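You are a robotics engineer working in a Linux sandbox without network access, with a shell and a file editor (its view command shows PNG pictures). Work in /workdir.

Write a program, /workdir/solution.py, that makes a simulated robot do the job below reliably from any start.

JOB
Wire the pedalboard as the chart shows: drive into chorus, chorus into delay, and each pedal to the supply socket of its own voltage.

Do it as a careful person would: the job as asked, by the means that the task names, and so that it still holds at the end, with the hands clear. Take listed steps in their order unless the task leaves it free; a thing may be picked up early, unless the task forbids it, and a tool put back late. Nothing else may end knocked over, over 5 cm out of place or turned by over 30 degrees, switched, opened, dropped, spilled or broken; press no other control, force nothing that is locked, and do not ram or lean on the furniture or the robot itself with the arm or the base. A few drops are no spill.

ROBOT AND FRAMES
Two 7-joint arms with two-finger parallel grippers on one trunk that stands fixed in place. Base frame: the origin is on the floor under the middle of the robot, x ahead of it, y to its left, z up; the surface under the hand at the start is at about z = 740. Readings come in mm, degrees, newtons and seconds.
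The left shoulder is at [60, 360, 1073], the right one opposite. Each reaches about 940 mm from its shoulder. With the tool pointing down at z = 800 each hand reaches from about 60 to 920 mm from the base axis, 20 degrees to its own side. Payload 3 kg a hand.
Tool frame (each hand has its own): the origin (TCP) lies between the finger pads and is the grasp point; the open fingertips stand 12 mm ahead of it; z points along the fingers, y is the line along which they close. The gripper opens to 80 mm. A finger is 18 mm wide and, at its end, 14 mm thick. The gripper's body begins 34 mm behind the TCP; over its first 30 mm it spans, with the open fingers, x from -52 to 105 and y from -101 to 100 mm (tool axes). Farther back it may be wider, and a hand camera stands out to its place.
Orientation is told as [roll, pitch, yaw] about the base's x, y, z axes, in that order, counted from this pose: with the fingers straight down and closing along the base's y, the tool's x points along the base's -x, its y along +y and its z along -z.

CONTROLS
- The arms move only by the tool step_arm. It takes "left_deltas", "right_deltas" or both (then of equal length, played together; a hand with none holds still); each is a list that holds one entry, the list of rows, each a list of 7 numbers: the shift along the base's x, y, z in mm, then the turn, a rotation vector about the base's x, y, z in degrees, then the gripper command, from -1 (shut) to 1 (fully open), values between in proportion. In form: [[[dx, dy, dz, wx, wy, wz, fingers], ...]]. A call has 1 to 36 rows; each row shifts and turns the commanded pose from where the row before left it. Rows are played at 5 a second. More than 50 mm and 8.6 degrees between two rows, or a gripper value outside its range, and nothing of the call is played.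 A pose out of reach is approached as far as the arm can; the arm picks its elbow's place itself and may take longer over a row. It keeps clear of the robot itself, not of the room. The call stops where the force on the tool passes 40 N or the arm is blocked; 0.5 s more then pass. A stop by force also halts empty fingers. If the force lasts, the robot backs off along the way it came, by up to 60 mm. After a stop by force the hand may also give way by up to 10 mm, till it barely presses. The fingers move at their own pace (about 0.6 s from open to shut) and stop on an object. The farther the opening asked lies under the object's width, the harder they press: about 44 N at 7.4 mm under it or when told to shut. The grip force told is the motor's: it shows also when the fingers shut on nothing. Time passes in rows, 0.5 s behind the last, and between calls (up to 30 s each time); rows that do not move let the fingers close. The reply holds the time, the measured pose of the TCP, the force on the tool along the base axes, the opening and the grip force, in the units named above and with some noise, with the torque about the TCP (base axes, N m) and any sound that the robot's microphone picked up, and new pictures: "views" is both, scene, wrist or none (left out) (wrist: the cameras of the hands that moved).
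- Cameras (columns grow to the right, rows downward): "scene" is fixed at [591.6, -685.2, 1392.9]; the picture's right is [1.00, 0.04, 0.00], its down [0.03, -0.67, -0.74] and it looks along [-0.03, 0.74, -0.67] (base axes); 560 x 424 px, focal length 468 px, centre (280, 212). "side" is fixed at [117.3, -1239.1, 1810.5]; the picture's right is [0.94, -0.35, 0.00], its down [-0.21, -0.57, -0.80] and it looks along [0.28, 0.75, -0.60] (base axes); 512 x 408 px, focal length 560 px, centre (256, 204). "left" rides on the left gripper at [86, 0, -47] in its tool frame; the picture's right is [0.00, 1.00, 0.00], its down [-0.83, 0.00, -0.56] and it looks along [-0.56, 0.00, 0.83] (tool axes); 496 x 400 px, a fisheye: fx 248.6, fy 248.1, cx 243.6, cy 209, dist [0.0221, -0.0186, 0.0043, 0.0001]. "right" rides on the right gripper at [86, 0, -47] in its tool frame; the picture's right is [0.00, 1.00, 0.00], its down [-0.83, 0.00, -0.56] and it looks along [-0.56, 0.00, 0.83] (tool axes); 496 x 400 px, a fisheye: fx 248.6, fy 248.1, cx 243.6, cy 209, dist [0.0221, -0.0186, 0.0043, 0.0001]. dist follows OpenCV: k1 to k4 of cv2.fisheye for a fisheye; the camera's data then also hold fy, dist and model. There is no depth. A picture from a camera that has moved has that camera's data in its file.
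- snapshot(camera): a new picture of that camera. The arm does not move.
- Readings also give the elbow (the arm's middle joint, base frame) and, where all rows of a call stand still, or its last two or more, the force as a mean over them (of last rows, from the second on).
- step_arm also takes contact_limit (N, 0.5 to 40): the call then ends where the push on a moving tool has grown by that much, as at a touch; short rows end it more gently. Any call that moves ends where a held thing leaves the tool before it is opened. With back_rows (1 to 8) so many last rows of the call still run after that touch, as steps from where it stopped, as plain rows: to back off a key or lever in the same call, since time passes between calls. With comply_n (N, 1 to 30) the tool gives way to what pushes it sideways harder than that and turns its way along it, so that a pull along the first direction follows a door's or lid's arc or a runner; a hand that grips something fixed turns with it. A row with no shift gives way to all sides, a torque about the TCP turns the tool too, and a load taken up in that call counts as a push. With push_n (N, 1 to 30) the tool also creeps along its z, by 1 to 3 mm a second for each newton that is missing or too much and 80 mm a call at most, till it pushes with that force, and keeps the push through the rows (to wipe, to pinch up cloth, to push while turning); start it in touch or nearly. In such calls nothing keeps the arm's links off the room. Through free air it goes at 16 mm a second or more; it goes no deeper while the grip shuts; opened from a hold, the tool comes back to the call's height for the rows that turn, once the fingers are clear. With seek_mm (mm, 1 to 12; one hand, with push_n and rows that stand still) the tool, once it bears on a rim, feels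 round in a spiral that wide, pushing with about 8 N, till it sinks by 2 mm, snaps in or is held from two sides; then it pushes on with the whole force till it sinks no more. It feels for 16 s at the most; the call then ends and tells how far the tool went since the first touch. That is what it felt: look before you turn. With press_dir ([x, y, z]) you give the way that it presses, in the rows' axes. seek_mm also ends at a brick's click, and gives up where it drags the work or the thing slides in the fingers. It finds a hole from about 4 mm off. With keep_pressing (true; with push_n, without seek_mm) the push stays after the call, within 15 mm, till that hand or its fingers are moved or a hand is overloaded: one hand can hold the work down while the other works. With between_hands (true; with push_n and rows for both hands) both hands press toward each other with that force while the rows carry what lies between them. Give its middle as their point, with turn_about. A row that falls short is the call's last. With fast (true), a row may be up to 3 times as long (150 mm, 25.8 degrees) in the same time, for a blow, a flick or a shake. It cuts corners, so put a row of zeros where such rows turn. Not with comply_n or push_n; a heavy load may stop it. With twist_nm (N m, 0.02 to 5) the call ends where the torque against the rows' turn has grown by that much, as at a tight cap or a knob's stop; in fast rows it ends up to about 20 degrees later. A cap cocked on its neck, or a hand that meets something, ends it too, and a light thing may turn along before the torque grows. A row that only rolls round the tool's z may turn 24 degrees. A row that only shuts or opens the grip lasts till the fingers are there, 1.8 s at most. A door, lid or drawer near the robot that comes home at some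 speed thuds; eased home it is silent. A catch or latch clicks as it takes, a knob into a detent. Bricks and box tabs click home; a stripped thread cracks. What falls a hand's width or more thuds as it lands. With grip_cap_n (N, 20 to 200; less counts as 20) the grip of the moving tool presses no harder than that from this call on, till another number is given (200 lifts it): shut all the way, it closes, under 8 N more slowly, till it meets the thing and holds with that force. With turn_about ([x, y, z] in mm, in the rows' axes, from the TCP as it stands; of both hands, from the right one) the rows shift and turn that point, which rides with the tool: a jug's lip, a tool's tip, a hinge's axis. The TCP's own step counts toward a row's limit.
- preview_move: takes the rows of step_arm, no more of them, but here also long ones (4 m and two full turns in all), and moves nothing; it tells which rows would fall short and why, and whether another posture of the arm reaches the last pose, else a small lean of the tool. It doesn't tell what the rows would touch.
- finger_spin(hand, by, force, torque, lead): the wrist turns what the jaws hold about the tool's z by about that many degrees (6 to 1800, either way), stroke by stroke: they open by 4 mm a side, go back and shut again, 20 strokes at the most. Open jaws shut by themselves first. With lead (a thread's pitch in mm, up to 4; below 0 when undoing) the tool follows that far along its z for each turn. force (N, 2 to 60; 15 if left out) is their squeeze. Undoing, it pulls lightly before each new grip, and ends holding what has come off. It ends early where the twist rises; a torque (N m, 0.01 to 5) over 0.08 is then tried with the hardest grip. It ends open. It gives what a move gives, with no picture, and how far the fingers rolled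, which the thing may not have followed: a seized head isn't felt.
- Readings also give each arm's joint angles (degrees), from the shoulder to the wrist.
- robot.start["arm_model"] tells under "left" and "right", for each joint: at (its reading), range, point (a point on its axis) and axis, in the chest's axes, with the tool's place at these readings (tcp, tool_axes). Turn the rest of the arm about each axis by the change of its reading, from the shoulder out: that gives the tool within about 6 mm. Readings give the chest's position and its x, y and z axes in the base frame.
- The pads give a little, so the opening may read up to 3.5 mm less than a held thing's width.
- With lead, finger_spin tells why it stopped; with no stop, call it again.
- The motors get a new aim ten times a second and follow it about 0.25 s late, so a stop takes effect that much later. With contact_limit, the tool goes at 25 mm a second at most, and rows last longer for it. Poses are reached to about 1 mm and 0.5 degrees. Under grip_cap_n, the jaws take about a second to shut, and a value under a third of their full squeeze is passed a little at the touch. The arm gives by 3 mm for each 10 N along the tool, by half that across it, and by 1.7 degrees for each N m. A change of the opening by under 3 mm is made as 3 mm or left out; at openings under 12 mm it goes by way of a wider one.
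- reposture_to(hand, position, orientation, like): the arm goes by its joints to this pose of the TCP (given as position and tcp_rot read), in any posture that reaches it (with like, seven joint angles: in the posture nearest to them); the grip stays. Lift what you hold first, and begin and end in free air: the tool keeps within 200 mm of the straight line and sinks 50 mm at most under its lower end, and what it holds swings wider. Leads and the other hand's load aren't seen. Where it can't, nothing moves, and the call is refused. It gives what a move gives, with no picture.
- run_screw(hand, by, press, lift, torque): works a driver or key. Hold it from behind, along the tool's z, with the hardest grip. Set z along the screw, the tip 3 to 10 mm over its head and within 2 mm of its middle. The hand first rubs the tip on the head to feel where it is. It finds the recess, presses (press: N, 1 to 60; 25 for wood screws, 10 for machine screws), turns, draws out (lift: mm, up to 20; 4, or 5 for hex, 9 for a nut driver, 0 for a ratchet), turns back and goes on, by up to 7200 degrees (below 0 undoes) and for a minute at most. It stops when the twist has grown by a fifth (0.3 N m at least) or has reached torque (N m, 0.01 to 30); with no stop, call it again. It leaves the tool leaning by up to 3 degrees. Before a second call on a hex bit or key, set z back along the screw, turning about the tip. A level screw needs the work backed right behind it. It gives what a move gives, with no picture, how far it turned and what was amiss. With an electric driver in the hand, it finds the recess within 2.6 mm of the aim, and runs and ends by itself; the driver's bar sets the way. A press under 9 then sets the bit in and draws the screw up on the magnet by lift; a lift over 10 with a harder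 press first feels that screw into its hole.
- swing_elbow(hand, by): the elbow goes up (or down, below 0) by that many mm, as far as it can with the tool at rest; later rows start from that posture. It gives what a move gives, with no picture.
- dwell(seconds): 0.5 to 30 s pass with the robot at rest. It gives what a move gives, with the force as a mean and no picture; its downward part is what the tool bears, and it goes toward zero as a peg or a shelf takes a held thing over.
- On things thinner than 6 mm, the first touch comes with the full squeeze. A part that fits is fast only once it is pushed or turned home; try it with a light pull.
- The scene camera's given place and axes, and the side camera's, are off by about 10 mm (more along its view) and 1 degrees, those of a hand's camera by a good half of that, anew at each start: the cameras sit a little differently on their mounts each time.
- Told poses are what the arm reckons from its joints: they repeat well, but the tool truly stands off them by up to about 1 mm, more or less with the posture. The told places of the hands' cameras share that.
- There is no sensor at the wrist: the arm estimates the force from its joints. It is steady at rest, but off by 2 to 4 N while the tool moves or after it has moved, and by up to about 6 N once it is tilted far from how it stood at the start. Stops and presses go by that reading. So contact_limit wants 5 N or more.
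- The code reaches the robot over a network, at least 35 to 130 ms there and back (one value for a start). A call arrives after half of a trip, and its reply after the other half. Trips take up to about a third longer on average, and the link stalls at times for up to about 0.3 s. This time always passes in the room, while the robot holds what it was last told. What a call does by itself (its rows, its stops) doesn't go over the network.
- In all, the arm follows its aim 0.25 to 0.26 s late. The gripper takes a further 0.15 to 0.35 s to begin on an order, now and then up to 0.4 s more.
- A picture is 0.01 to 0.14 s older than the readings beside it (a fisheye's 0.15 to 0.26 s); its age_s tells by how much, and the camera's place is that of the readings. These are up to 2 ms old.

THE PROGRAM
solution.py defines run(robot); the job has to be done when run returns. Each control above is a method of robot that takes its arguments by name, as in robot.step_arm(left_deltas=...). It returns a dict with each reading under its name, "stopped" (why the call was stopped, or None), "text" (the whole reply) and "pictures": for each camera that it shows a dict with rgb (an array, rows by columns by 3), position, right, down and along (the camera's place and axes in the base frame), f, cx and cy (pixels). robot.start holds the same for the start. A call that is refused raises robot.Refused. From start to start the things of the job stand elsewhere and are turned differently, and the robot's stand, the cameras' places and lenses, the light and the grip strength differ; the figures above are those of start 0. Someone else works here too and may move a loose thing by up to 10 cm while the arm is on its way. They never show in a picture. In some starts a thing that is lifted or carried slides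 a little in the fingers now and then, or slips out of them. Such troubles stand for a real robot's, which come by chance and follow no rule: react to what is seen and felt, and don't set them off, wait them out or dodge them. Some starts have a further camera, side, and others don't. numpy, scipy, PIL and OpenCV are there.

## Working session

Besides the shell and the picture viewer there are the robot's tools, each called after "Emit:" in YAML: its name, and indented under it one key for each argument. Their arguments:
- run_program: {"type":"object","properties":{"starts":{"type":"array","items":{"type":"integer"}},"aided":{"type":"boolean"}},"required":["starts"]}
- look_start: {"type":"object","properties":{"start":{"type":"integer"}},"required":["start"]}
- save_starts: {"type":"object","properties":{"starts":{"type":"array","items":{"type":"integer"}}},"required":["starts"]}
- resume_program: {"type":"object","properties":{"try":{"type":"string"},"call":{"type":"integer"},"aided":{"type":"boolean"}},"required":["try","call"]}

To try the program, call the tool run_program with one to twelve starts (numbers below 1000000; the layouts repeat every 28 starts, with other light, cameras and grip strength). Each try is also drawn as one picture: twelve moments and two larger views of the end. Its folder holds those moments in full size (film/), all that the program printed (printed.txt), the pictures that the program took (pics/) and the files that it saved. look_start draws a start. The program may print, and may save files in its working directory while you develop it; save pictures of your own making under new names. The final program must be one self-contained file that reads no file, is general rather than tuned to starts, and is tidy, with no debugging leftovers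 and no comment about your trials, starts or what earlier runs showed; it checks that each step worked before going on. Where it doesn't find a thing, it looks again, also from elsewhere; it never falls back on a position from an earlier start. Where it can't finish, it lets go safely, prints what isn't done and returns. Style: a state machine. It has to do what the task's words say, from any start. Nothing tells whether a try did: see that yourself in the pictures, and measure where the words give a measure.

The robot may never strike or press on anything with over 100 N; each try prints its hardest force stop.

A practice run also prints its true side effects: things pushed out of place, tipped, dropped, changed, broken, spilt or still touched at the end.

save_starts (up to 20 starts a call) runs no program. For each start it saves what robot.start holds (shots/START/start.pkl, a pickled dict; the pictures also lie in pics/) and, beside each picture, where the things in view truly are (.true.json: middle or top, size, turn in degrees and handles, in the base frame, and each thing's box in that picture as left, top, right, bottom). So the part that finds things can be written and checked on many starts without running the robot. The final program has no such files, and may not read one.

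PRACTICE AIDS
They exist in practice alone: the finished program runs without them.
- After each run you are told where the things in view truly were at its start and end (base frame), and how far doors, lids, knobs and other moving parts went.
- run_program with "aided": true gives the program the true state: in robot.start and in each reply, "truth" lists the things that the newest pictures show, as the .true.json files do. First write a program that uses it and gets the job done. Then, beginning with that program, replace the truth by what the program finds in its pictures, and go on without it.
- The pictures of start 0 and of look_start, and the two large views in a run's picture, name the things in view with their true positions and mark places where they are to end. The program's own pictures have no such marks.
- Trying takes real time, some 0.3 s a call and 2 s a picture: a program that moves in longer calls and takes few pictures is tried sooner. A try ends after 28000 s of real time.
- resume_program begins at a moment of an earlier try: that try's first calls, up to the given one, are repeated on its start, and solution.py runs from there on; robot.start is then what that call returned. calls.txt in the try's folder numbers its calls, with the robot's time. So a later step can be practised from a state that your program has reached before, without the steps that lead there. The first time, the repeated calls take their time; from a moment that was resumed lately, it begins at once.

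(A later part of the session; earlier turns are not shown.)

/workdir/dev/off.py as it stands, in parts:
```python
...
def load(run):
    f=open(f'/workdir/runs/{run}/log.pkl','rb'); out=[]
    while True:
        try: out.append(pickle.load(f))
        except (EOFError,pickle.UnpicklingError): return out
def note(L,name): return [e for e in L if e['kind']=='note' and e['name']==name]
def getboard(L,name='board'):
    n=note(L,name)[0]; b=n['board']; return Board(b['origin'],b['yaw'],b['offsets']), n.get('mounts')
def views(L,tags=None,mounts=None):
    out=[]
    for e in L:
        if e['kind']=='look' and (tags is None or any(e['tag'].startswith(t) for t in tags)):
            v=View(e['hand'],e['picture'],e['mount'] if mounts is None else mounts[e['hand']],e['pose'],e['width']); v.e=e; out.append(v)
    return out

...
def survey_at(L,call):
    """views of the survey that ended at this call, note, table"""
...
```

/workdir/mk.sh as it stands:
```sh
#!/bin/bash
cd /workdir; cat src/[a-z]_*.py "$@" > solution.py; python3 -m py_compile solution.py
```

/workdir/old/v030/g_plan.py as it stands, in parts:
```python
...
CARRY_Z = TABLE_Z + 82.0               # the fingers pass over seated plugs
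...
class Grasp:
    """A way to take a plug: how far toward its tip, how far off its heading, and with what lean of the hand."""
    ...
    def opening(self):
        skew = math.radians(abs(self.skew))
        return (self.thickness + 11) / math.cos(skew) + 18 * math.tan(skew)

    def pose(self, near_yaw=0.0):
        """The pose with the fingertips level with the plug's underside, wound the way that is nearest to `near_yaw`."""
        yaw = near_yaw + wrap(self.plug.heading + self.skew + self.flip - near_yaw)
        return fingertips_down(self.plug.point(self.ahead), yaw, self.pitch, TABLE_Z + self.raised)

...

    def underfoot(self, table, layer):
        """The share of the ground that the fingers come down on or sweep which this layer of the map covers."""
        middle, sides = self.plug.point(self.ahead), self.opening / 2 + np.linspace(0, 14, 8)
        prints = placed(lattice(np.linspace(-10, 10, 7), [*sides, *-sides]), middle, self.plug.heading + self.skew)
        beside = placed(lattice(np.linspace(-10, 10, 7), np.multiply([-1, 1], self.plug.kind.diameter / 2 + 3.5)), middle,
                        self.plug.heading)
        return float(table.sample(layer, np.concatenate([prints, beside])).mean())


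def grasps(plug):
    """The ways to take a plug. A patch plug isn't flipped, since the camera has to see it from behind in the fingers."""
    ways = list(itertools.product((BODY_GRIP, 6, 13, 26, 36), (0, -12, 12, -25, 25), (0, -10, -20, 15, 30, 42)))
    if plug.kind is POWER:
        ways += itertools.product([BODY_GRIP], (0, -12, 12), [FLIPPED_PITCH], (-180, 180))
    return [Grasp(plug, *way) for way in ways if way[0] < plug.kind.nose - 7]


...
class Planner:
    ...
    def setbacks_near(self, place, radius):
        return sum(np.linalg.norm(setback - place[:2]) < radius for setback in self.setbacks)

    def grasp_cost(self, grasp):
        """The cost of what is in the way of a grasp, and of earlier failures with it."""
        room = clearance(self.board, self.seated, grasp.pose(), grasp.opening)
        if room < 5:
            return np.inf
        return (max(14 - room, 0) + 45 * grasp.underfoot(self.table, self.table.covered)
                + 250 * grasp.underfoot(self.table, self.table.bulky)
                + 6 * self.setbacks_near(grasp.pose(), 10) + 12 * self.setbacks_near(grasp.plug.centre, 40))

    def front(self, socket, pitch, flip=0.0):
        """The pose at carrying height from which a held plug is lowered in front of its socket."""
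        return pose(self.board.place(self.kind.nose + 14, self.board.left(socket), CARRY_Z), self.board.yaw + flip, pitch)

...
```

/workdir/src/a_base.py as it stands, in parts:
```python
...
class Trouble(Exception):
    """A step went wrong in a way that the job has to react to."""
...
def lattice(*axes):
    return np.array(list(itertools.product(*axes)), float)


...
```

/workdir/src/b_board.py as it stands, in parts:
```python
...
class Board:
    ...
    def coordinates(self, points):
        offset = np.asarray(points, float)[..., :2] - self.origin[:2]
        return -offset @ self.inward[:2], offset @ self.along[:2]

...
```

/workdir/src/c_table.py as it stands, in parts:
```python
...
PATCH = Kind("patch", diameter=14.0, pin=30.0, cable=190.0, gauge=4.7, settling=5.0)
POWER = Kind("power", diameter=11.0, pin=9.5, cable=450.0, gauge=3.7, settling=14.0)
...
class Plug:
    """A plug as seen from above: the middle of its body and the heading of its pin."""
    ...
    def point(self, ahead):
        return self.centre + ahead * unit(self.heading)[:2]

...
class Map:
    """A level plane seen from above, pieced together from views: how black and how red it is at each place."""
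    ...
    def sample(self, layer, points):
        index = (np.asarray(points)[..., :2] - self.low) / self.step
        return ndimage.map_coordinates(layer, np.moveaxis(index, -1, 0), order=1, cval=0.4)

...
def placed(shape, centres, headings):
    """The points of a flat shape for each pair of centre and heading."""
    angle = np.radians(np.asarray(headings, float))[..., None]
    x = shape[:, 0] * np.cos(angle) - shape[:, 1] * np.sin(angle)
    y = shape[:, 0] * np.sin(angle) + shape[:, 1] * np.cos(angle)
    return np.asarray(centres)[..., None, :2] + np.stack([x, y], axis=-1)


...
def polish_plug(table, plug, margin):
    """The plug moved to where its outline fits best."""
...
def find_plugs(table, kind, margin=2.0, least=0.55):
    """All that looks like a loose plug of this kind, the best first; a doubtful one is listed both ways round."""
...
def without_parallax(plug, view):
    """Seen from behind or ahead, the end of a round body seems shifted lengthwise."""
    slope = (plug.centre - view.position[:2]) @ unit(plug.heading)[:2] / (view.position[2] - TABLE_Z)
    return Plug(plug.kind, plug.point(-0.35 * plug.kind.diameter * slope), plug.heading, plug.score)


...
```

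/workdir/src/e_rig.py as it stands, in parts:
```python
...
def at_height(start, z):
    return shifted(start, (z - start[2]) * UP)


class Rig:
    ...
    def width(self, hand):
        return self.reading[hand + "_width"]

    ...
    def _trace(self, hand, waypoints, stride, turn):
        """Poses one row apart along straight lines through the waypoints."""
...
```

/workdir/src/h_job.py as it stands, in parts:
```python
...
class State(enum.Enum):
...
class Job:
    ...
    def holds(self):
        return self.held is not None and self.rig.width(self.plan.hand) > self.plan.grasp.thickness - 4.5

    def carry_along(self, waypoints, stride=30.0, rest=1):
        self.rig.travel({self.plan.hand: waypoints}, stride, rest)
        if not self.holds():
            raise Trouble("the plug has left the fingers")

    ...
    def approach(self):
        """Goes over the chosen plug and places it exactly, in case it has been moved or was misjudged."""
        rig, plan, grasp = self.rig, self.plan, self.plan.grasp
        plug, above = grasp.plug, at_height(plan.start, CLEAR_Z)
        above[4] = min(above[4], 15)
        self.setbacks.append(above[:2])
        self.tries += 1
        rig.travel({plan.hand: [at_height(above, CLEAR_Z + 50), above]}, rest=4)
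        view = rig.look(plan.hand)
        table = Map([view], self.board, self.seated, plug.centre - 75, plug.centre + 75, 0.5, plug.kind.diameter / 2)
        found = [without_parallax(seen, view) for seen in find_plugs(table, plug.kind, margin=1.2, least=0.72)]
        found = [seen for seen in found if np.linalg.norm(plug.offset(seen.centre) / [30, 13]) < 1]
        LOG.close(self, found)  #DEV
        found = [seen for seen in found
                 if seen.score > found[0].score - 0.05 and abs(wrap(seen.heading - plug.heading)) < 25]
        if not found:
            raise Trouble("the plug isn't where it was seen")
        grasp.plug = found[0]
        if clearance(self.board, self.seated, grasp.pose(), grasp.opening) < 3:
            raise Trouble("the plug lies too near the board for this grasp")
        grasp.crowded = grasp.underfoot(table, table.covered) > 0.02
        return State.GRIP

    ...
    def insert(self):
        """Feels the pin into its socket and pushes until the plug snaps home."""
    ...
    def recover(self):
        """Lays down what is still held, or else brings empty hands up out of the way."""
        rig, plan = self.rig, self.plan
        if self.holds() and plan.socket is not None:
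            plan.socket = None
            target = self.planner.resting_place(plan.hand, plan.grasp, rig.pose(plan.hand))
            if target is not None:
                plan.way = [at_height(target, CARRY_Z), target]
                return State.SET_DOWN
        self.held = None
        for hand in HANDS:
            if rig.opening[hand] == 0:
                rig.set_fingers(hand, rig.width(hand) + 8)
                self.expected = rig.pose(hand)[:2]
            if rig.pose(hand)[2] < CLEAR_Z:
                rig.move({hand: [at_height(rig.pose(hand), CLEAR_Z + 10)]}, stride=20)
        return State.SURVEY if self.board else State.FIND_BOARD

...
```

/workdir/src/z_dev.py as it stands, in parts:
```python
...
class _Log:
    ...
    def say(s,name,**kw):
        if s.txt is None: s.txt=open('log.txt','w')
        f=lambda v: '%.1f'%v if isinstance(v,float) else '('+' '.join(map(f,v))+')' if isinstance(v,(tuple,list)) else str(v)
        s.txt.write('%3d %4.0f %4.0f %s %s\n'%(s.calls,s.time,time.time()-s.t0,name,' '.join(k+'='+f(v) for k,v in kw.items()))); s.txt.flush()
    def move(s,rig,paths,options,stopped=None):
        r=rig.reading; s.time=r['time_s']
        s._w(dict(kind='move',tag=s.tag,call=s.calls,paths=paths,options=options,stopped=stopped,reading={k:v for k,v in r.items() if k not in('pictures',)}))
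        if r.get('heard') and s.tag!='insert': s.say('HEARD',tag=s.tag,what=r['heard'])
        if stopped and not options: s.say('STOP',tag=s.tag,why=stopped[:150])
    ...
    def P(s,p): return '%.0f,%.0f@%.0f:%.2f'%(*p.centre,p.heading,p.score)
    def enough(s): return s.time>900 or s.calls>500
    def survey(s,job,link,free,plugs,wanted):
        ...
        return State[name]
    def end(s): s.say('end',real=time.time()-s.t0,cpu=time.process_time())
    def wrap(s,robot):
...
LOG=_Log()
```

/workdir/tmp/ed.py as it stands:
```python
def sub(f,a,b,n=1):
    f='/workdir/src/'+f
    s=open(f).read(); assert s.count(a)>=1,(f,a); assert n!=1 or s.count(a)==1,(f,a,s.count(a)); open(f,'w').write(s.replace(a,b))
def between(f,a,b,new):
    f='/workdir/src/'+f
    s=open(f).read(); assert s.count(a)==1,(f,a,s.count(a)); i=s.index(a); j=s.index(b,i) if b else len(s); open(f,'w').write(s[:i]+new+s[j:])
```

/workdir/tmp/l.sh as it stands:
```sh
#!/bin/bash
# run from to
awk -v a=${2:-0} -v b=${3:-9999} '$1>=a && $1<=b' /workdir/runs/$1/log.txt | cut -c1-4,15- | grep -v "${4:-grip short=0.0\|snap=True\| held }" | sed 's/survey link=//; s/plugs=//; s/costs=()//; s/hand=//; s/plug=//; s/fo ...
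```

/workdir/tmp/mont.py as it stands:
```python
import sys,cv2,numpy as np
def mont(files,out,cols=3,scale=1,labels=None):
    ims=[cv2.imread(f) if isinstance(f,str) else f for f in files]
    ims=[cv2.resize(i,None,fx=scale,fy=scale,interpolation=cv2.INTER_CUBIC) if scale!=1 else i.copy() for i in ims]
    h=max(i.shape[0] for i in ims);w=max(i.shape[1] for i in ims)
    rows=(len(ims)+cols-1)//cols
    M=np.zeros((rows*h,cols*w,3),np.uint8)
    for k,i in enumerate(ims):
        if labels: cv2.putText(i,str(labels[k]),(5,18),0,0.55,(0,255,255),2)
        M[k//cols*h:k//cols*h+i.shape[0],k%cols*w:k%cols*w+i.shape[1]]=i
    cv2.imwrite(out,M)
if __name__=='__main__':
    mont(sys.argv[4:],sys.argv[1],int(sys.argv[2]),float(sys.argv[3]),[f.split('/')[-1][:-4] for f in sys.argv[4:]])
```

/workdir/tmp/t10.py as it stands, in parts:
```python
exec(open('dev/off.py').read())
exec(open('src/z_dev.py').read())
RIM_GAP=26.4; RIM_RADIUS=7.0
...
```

View /workdir/tmp/o.png

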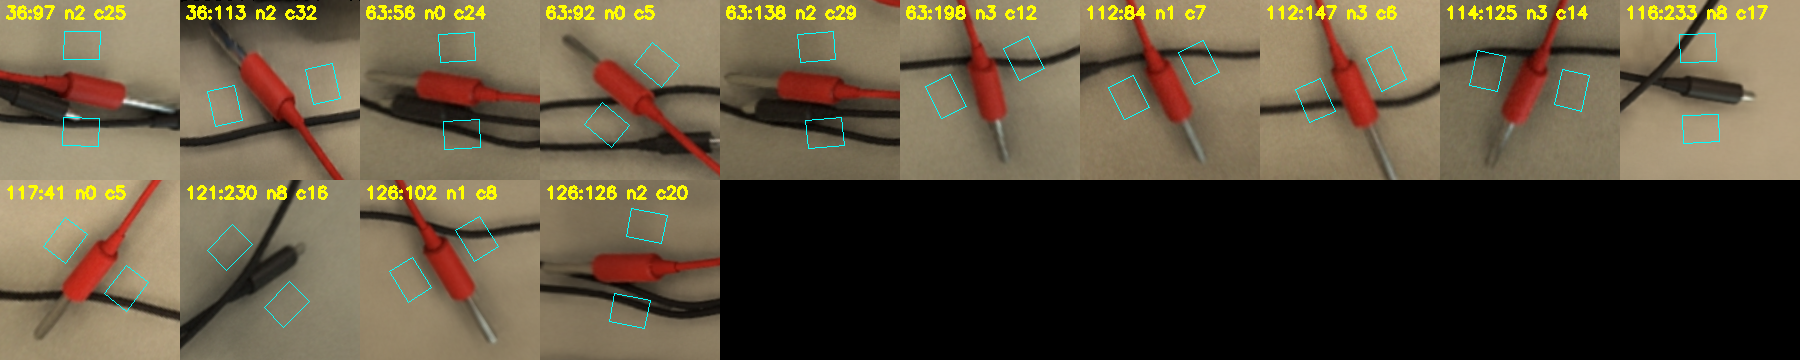

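```bash
cd /workdir; python3 - <<'E'
import sys; sys.path.insert(0,'tmp')
from ed import *
between('g_plan.py','    def underfoot(self, table, layer):','def grasps(plug):','''    def _share(self, table, layer, offsets, heading):
        strips = lattice(np.linspace(-10, 10, 7), [*offsets, *-offsets])
        return float(table.sample(layer, placed(strips, self.plug.point(self.ahead), heading)).mean())

    def underfoot(self, table, layer):
        """The share of the ground that the fingers come down on which this layer of the map covers."""
        return self._share(table, layer, self.opening / 2 + np.linspace(0, 14, 8), self.plug.heading + self.skew)

    def beside(self, table, layer):
        """The same for the ground that the fingers sweep: what lies there may be pinched along with the plug."""
        return self._share(table, layer, self.plug.kind.diameter / 2 + np.array([3.5, 5.5]), self.plug.heading)


''')
between('g_plan.py','        return (max(14 - room, 0) + 45 * grasp.underfoot','    def front(self','''        table, pinching = self.table, 100 if grasp.plug.kind is POWER else 35      # by then, cables may be plugged in
        return (max(14 - room, 0) + 40 * grasp.underfoot(table, table.covered) + 220 * grasp.underfoot(table, table.bulky)
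                + pinching * grasp.beside(table, table.covered) + 40 * grasp.beside(table, table.bulky)
                + 6 * self.setbacks_near(grasp.pose(), 10) + 12 * self.setbacks_near(grasp.plug.centre, 40))

''')
sub('h_job.py',"grasp.crowded = grasp.underfoot(table, table.covered) > 0.02","grasp.crowded = grasp.underfoot(table, table.covered) + grasp.beside(table, table.covered) / 6 > 0.025")
sub('h_job.py',"""            if rig.opening[hand] == 0:
                rig.set_fingers""","""            if rig.opening[hand] == 0:
                if rig.width(hand) > 0.8 and rig.pose(hand)[2] > CARRY_Z:
                    rig.move({hand: [at_height(rig.pose(hand), CARRY_Z)]}, stride=25)
                rig.set_fingers""")
E
./mk.sh; cat > tmp/bs.py <<'E'
exec(open('/workdir/dev/off.py').read())
import re
from multiprocessing import Pool
def one(path):
    run=os.path.basename(path); lines=open(path+'/log.txt').read().split('\n'); L=load(run); out=[]
    for k,l in enumerate(lines):
        if ' PLAN hand' in l and 'survey' in lines[k-1]:
            call=int(lines[k-1].split()[0]); board,V,n=survey_at(L,call); kind=PATCH if n['link'][0]=='patch' else POWER
            x,y,h=map(float,re.search(r'plug=(-?\d+),(-?\d+)@(-?\d+)',l).groups()); c=np.array([x,y])
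            T=Map(V,board,n['seated'],c-60,c+60,1.0,5.0); p=polish_plug(T,Plug(kind,c,h,1),2.0)
            G=Grasp(p,*[float(x) for x in re.search(r'g=\((.*?)\)',l).group(1).split()])
            out.append((run[9:],call,kind.name,G.beside(T,T.covered),G.beside(T,T.bulky),G.underfoot(T,T.covered)))
    return out
R=sum(Pool(6).map(one,sorted(glob.glob('/workdir/runs/030_start*'))+['/workdir/runs/029_start63','/workdir/runs/029_start36']),[])
for k in ('patch','power'): print(k,np.percentile([r[3] for r in R if r[2]==k],[50,75,90])*100)
for r in R:
    if r[3]>0.06: print(r[0],r[1],r[2],'%.2f %.2f %.2f'%r[3:])
E
python3 tmp/bs.py; bash tmp/l.sh 030_start112 40 200 "grip\|seek\| held \|close\|repost" | cut -c1-120
```

```text
patch [ 5.6 10.9 21.3]
power [ 3.9 15.8 22.3]
112 80 patch 0.13 0.03 0.10
112 101 patch 0.08 0.07 0.00
112 143 patch 0.07 0.02 0.08
112 227 power 0.16 0.13 0.00
112 289 power 0.20 0.14 0.00
114 79 patch 0.11 0.10 0.00
114 121 patch 0.31 0.15 0.08
114 164 power 0.22 0.17 0.00
114 205 power 0.34 0.29 0.01
114 266 power 0.32 0.26 0.01
115 95 patch 0.08 0.06 0.00
115 115 patch 0.09 0.04 0.01
115 138 patch 0.16 0.08 0.00
115 180 power 0.14 0.11 0.00
115 263 power 0.37 0.21 0.02
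116 103 patch 0.11 0.07 0.00
116 127 patch 0.12 0.05 0.01
116 210 power 0.22 0.10 0.00
116 250 power 0.27 0.18 0.01
117 80 patch 0.08 0.07 0.00
117 122 patch 0.26 0.16 0.01
117 206 power 0.21 0.12 0.01
117 267 power 0.16 0.08 0.00
121 123 patch 0.07 0.04 0.00
121 207 power 0.20 0.13 0.00
121 226 power 0.19 0.07 0.00
121 269 power 0.16 0.11 0.01
121 309 power 0.22 0.15 0.00
122 123 patch 0.11 0.07 0.01
122 165 power 0.17 0.05 0.02
122 206 power 0.18 0.07 0.00
122 248 power 0.16 0.07 0.00
126 76 patch 0.06 0.05 0.00
126 98 patch 0.11 0.02 0.10
126 122 patch 0.18 0.02 0.11
126 144 patch 0.08 0.04 0.00
126 226 power 0.15 0.08 0.00
126 267 power 0.25 0.18 0.00
128 38 patch 0.13 0.08 0.00
128 82 patch 0.08 0.04 0.00
128 104 patch 0.21 0.13 0.00
128 188 power 0.13 0.10 0.01
128 249 power 0.15 0.12 0.00
29 103 patch 0.21 0.12 0.01
29 227 power 0.23 0.13 0.00
40 38 patch 0.07 0.06 0.00
40 81 patch 0.09 0.08 0.00
40 103 patch 0.12 0.10 0.01
40 147 power 0.19 0.09 0.00
40 188 power 0.22 0.16 0.00
40 208 power 0.13 0.06 0.01
40 229 power 0.23 0.16 0.00
41 38 patch 0.07 0.04 0.00
41 103 patch 0.13 0.09 0.01
41 227 power 0.24 0.13 0.01
63 52 patch 0.44 0.24 0.12
63 88 patch 0.17 0.01 0.06
63 134 patch 0.38 0.23 0.14
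63 194 patch 0.31 0.10 0.09
63 278 power 0.10 0.06 0.01
63 326 power 0.16 0.11 0.00
36 93 patch 0.28 0.19 0.13
36 109 patch 0.14 0.05 0.00
36 234 power 0.15 0.13 0.00
36 253 power 0.12 0.02 0.01
36 275 power 0.11 0.05 0.01
 40 PLAN right 597,-299@-100:0.99 g=(-4 12 0 0) yaw=-88.1 to=[ 489.3 -323.6 752. 0. 0. -88.1] cost=27
 58 patch n=4 (489,-328@-92:1.00 586,-131@38:1.00 686,316@87:0.91 672,84@-94:0.88) exp=[ 489.3 -323.6]
 60 PLAN left 489,-328@-92:1.00 g=(-4 0 -10 0) yaw=-91.6 to=(drive 2) cost=7.4
 80 patch n=3 (449,101@-153:0.99) costs=(-18.5 28.5 32.7) exp=[447.7 90.8]
 82 PLAN left 449,101@-153:0.99 g=(-4 0 0 0) yaw=-153.3 to=(chorus 0) cost=7.9
101 patch n=2 (686,316@87:0.92 672,84@-93:0.88) exp=None
103 PLAN left 686,316@87:0.92 g=(-4 0 30 0) yaw=86.6 to=[529.7 328.3 754.9 0. 30. 86.6] cost=31
121 patch n=2 (524,335@91:0.99 631,143@-31:0.96) exp=[529.7 328.3]
123 PLAN left 524,335@91:0.99 g=(-4 0 0 0) yaw=91 to=(chorus 2) cost=2.2
143 patch n=1 (451,-11@-159:0.98) costs=(-9.3 45) exp=[447.6 -27.1]
145 PLAN left 451,-11@-159:0.98 g=(-4 0 0 0) yaw=-159.3 to=(delay 0) cost=6.5
163 power n=9 (533,-330@-80:1.00 451,145@86:0.93 564,-114@-92:0.99 621,373@83:0.92 649,-215@-89:0.94 651,273@87:0.91) ex
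165 PLAN left 621,373@83:0.92 g=(-4 0 0 0) yaw=82.6 to=(drive 1) cost=1.8
185 power n=9 (334,-78@-115:0.97) costs=(-19.9 21 26.7) exp=[ 320.8 -108.2]
187 PLAN left 334,-78@-115:0.97 g=(-4 0 -10 0) yaw=-115.4 to=(supply 0) cost=5.4
```

```bash
cd /workdir; cat > tmp/bs.py <<'E'
exec(open('/workdir/dev/off.py').read())
import re
from multiprocessing import Pool
def one(path):
    run=os.path.basename(path); lines=open(path+'/log.txt').read().split('\n'); L=load(run); out=[]; board,_=getboard(L)
    for k,l in enumerate(lines):
        if ' grip ' in l:
            call=int(l.split()[0])
            plan=[x for x in lines[:k] if 'PLAN' in x][-1]; g=[float(x) for x in re.search(r'g=\((.*?)\)',plan).group(1).split()]
            i=[j for j,e in enumerate(L) if e['kind']=='note' and e['name']=='close' and e['call']<=call][-1]; e=L[i]
            seated=[n for n in note(L,'survey') if n['call']<e['call']][-1]['seated']
            v=views(L[i-1:i])[0]; kind=PATCH if e['plug'][0]=='patch' else POWER; c=e['plug'][1]
            T=Map([v],board,seated,c-75,c+75,0.5,kind.diameter/2)
            P=[without_parallax(p,v) for p in find_plugs(T,kind,1.2,0.72)]; p=min(P,key=lambda p:np.linalg.norm(p.centre-c)+abs(wrap(p.heading-e['plug'][2]))/3); G=Grasp(p,*g)
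            out.append((run[9:],e['call'],kind.name,G.beside(T,T.covered),G.beside(T,T.bulky),G.underfoot(T,T.covered),board.coordinates(c)[0]))
    return out
R=sum(Pool(6).map(one,sorted(glob.glob('/workdir/runs/030_start*')+glob.glob('/workdir/runs/029_start*'))),[])
for k in ('patch','power'): print(k,np.percentile([r[3] for r in R if r[2]==k],[50,75,90])*100)
for r in R:
    if r[3]>0.04: print(r[0],r[1],r[2],'%.2f %.2f %.2f %.0f'%r[3:])
E
python3 tmp/bs.py
```

```text
patch [0.  0.  5.7]
power [0. 0. 0.]
36 97 patch 0.21 0.16 0.14 172
36 113 patch 0.13 0.07 0.00 44
63 56 patch 0.23 0.10 0.12 154
63 92 patch 0.18 0.01 0.06 112
63 138 patch 0.20 0.08 0.11 152
63 198 patch 0.17 0.01 0.09 238
112 84 patch 0.07 0.00 0.08 231
112 147 patch 0.12 0.02 0.09 228
114 125 patch 0.07 0.00 0.07 228
117 41 patch 0.06 0.00 0.10 199
121 230 power 0.16 0.02 0.00 93
126 102 patch 0.10 0.00 0.10 226
126 126 patch 0.21 0.03 0.10 158
```

```bash
cd /workdir; python3 - <<'E'
import sys; sys.path.insert(0,'tmp')
from ed import *
between('g_plan.py','        table, pinching = self.table,','    def front(self','''        return (max(14 - room, 0) + 40 * grasp.crowding(self.table, self.table.covered)
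                + 220 * grasp.crowding(self.table, self.table.bulky)
                + 6 * self.setbacks_near(grasp.pose(), 10) + 12 * self.setbacks_near(grasp.plug.centre, 40))

''')
between('g_plan.py','    def underfoot(self, table, layer):','def grasps(plug):','''    def beside(self, table, layer):
        """How much of the ground right beside the plug this layer of the map covers; what lies there gets pinched."""
        return self._share(table, layer, self.plug.kind.diameter / 2 + np.array([3.5, 5.5]), self.plug.heading)

    def crowding(self, table, layer):
        """The same for all the ground that the fingers come down on or sweep."""
        prints = self.opening / 2 + np.linspace(0, 14, 8)
        return self._share(table, layer, prints, self.plug.heading + self.skew) + self.beside(table, layer) / 6


''')
between('h_job.py',"        grasp.crowded = grasp.underfoot","        return State.GRIP","""        in_the_way = table.covered if plug.kind is POWER else table.bulky      # a seated lead's cable doesn't lie flat
        if grasp.beside(table, in_the_way) > 0.05 and self.planner.setbacks_near(plug.centre, 40) < 2:
            self.setbacks.append(plug.centre)
            raise Trouble("something lies against the plug")
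        grasp.crowded = grasp.crowding(table, table.covered) > 0.025
""")
# fault injection (practice only)
sub('h_job.py',"""    def carry_along(self, waypoints, stride=30.0, rest=1):
""","""    def carry_along(self, waypoints, stride=30.0, rest=1):
        LOG.slip(self, waypoints, stride)  #DEV
""")
sub('z_dev.py',"    def end(s):","""    SLIP=0.0; slips=0; rng=None
    def slip(s,job,waypoints,stride):
        rig,hand=job.rig,job.plan.hand
        if s.rng is None: s.rng=np.random.default_rng(int(abs(rig.robot.start['left_position'][0]*1000+rig.robot.start['right_position'][2]*77)))
        if s.slips>=3 or s.rng.random()>=s.SLIP: return
        s.slips+=1; T=rig._trace(hand,waypoints,stride,8.0); k=s.rng.integers(1,len(T))
        rig.move({hand:T[1:k+1]},stride+1,rest=0); rig.opening[hand]=25; rig.move({hand:[]},rest=5); rig.opening[hand]=0; rig.move({hand:[]},rest=5)
        s.say('SLIP',tag=s.tag,at=rig.pose(hand),w=rig.width(hand))
        if not job.holds():
            rig.move({hand:T[k:k+3]},stride+1); raise Trouble('injected slip')
    def end(s):""")
sub('z_dev.py',"s.time>900 or s.calls>500","s.time>1300 or s.calls>700")
E
echo "LOG.SLIP=0.085" > dev/slip.py; ./mk.sh dev/slip.py
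```

```text
(no output)
```

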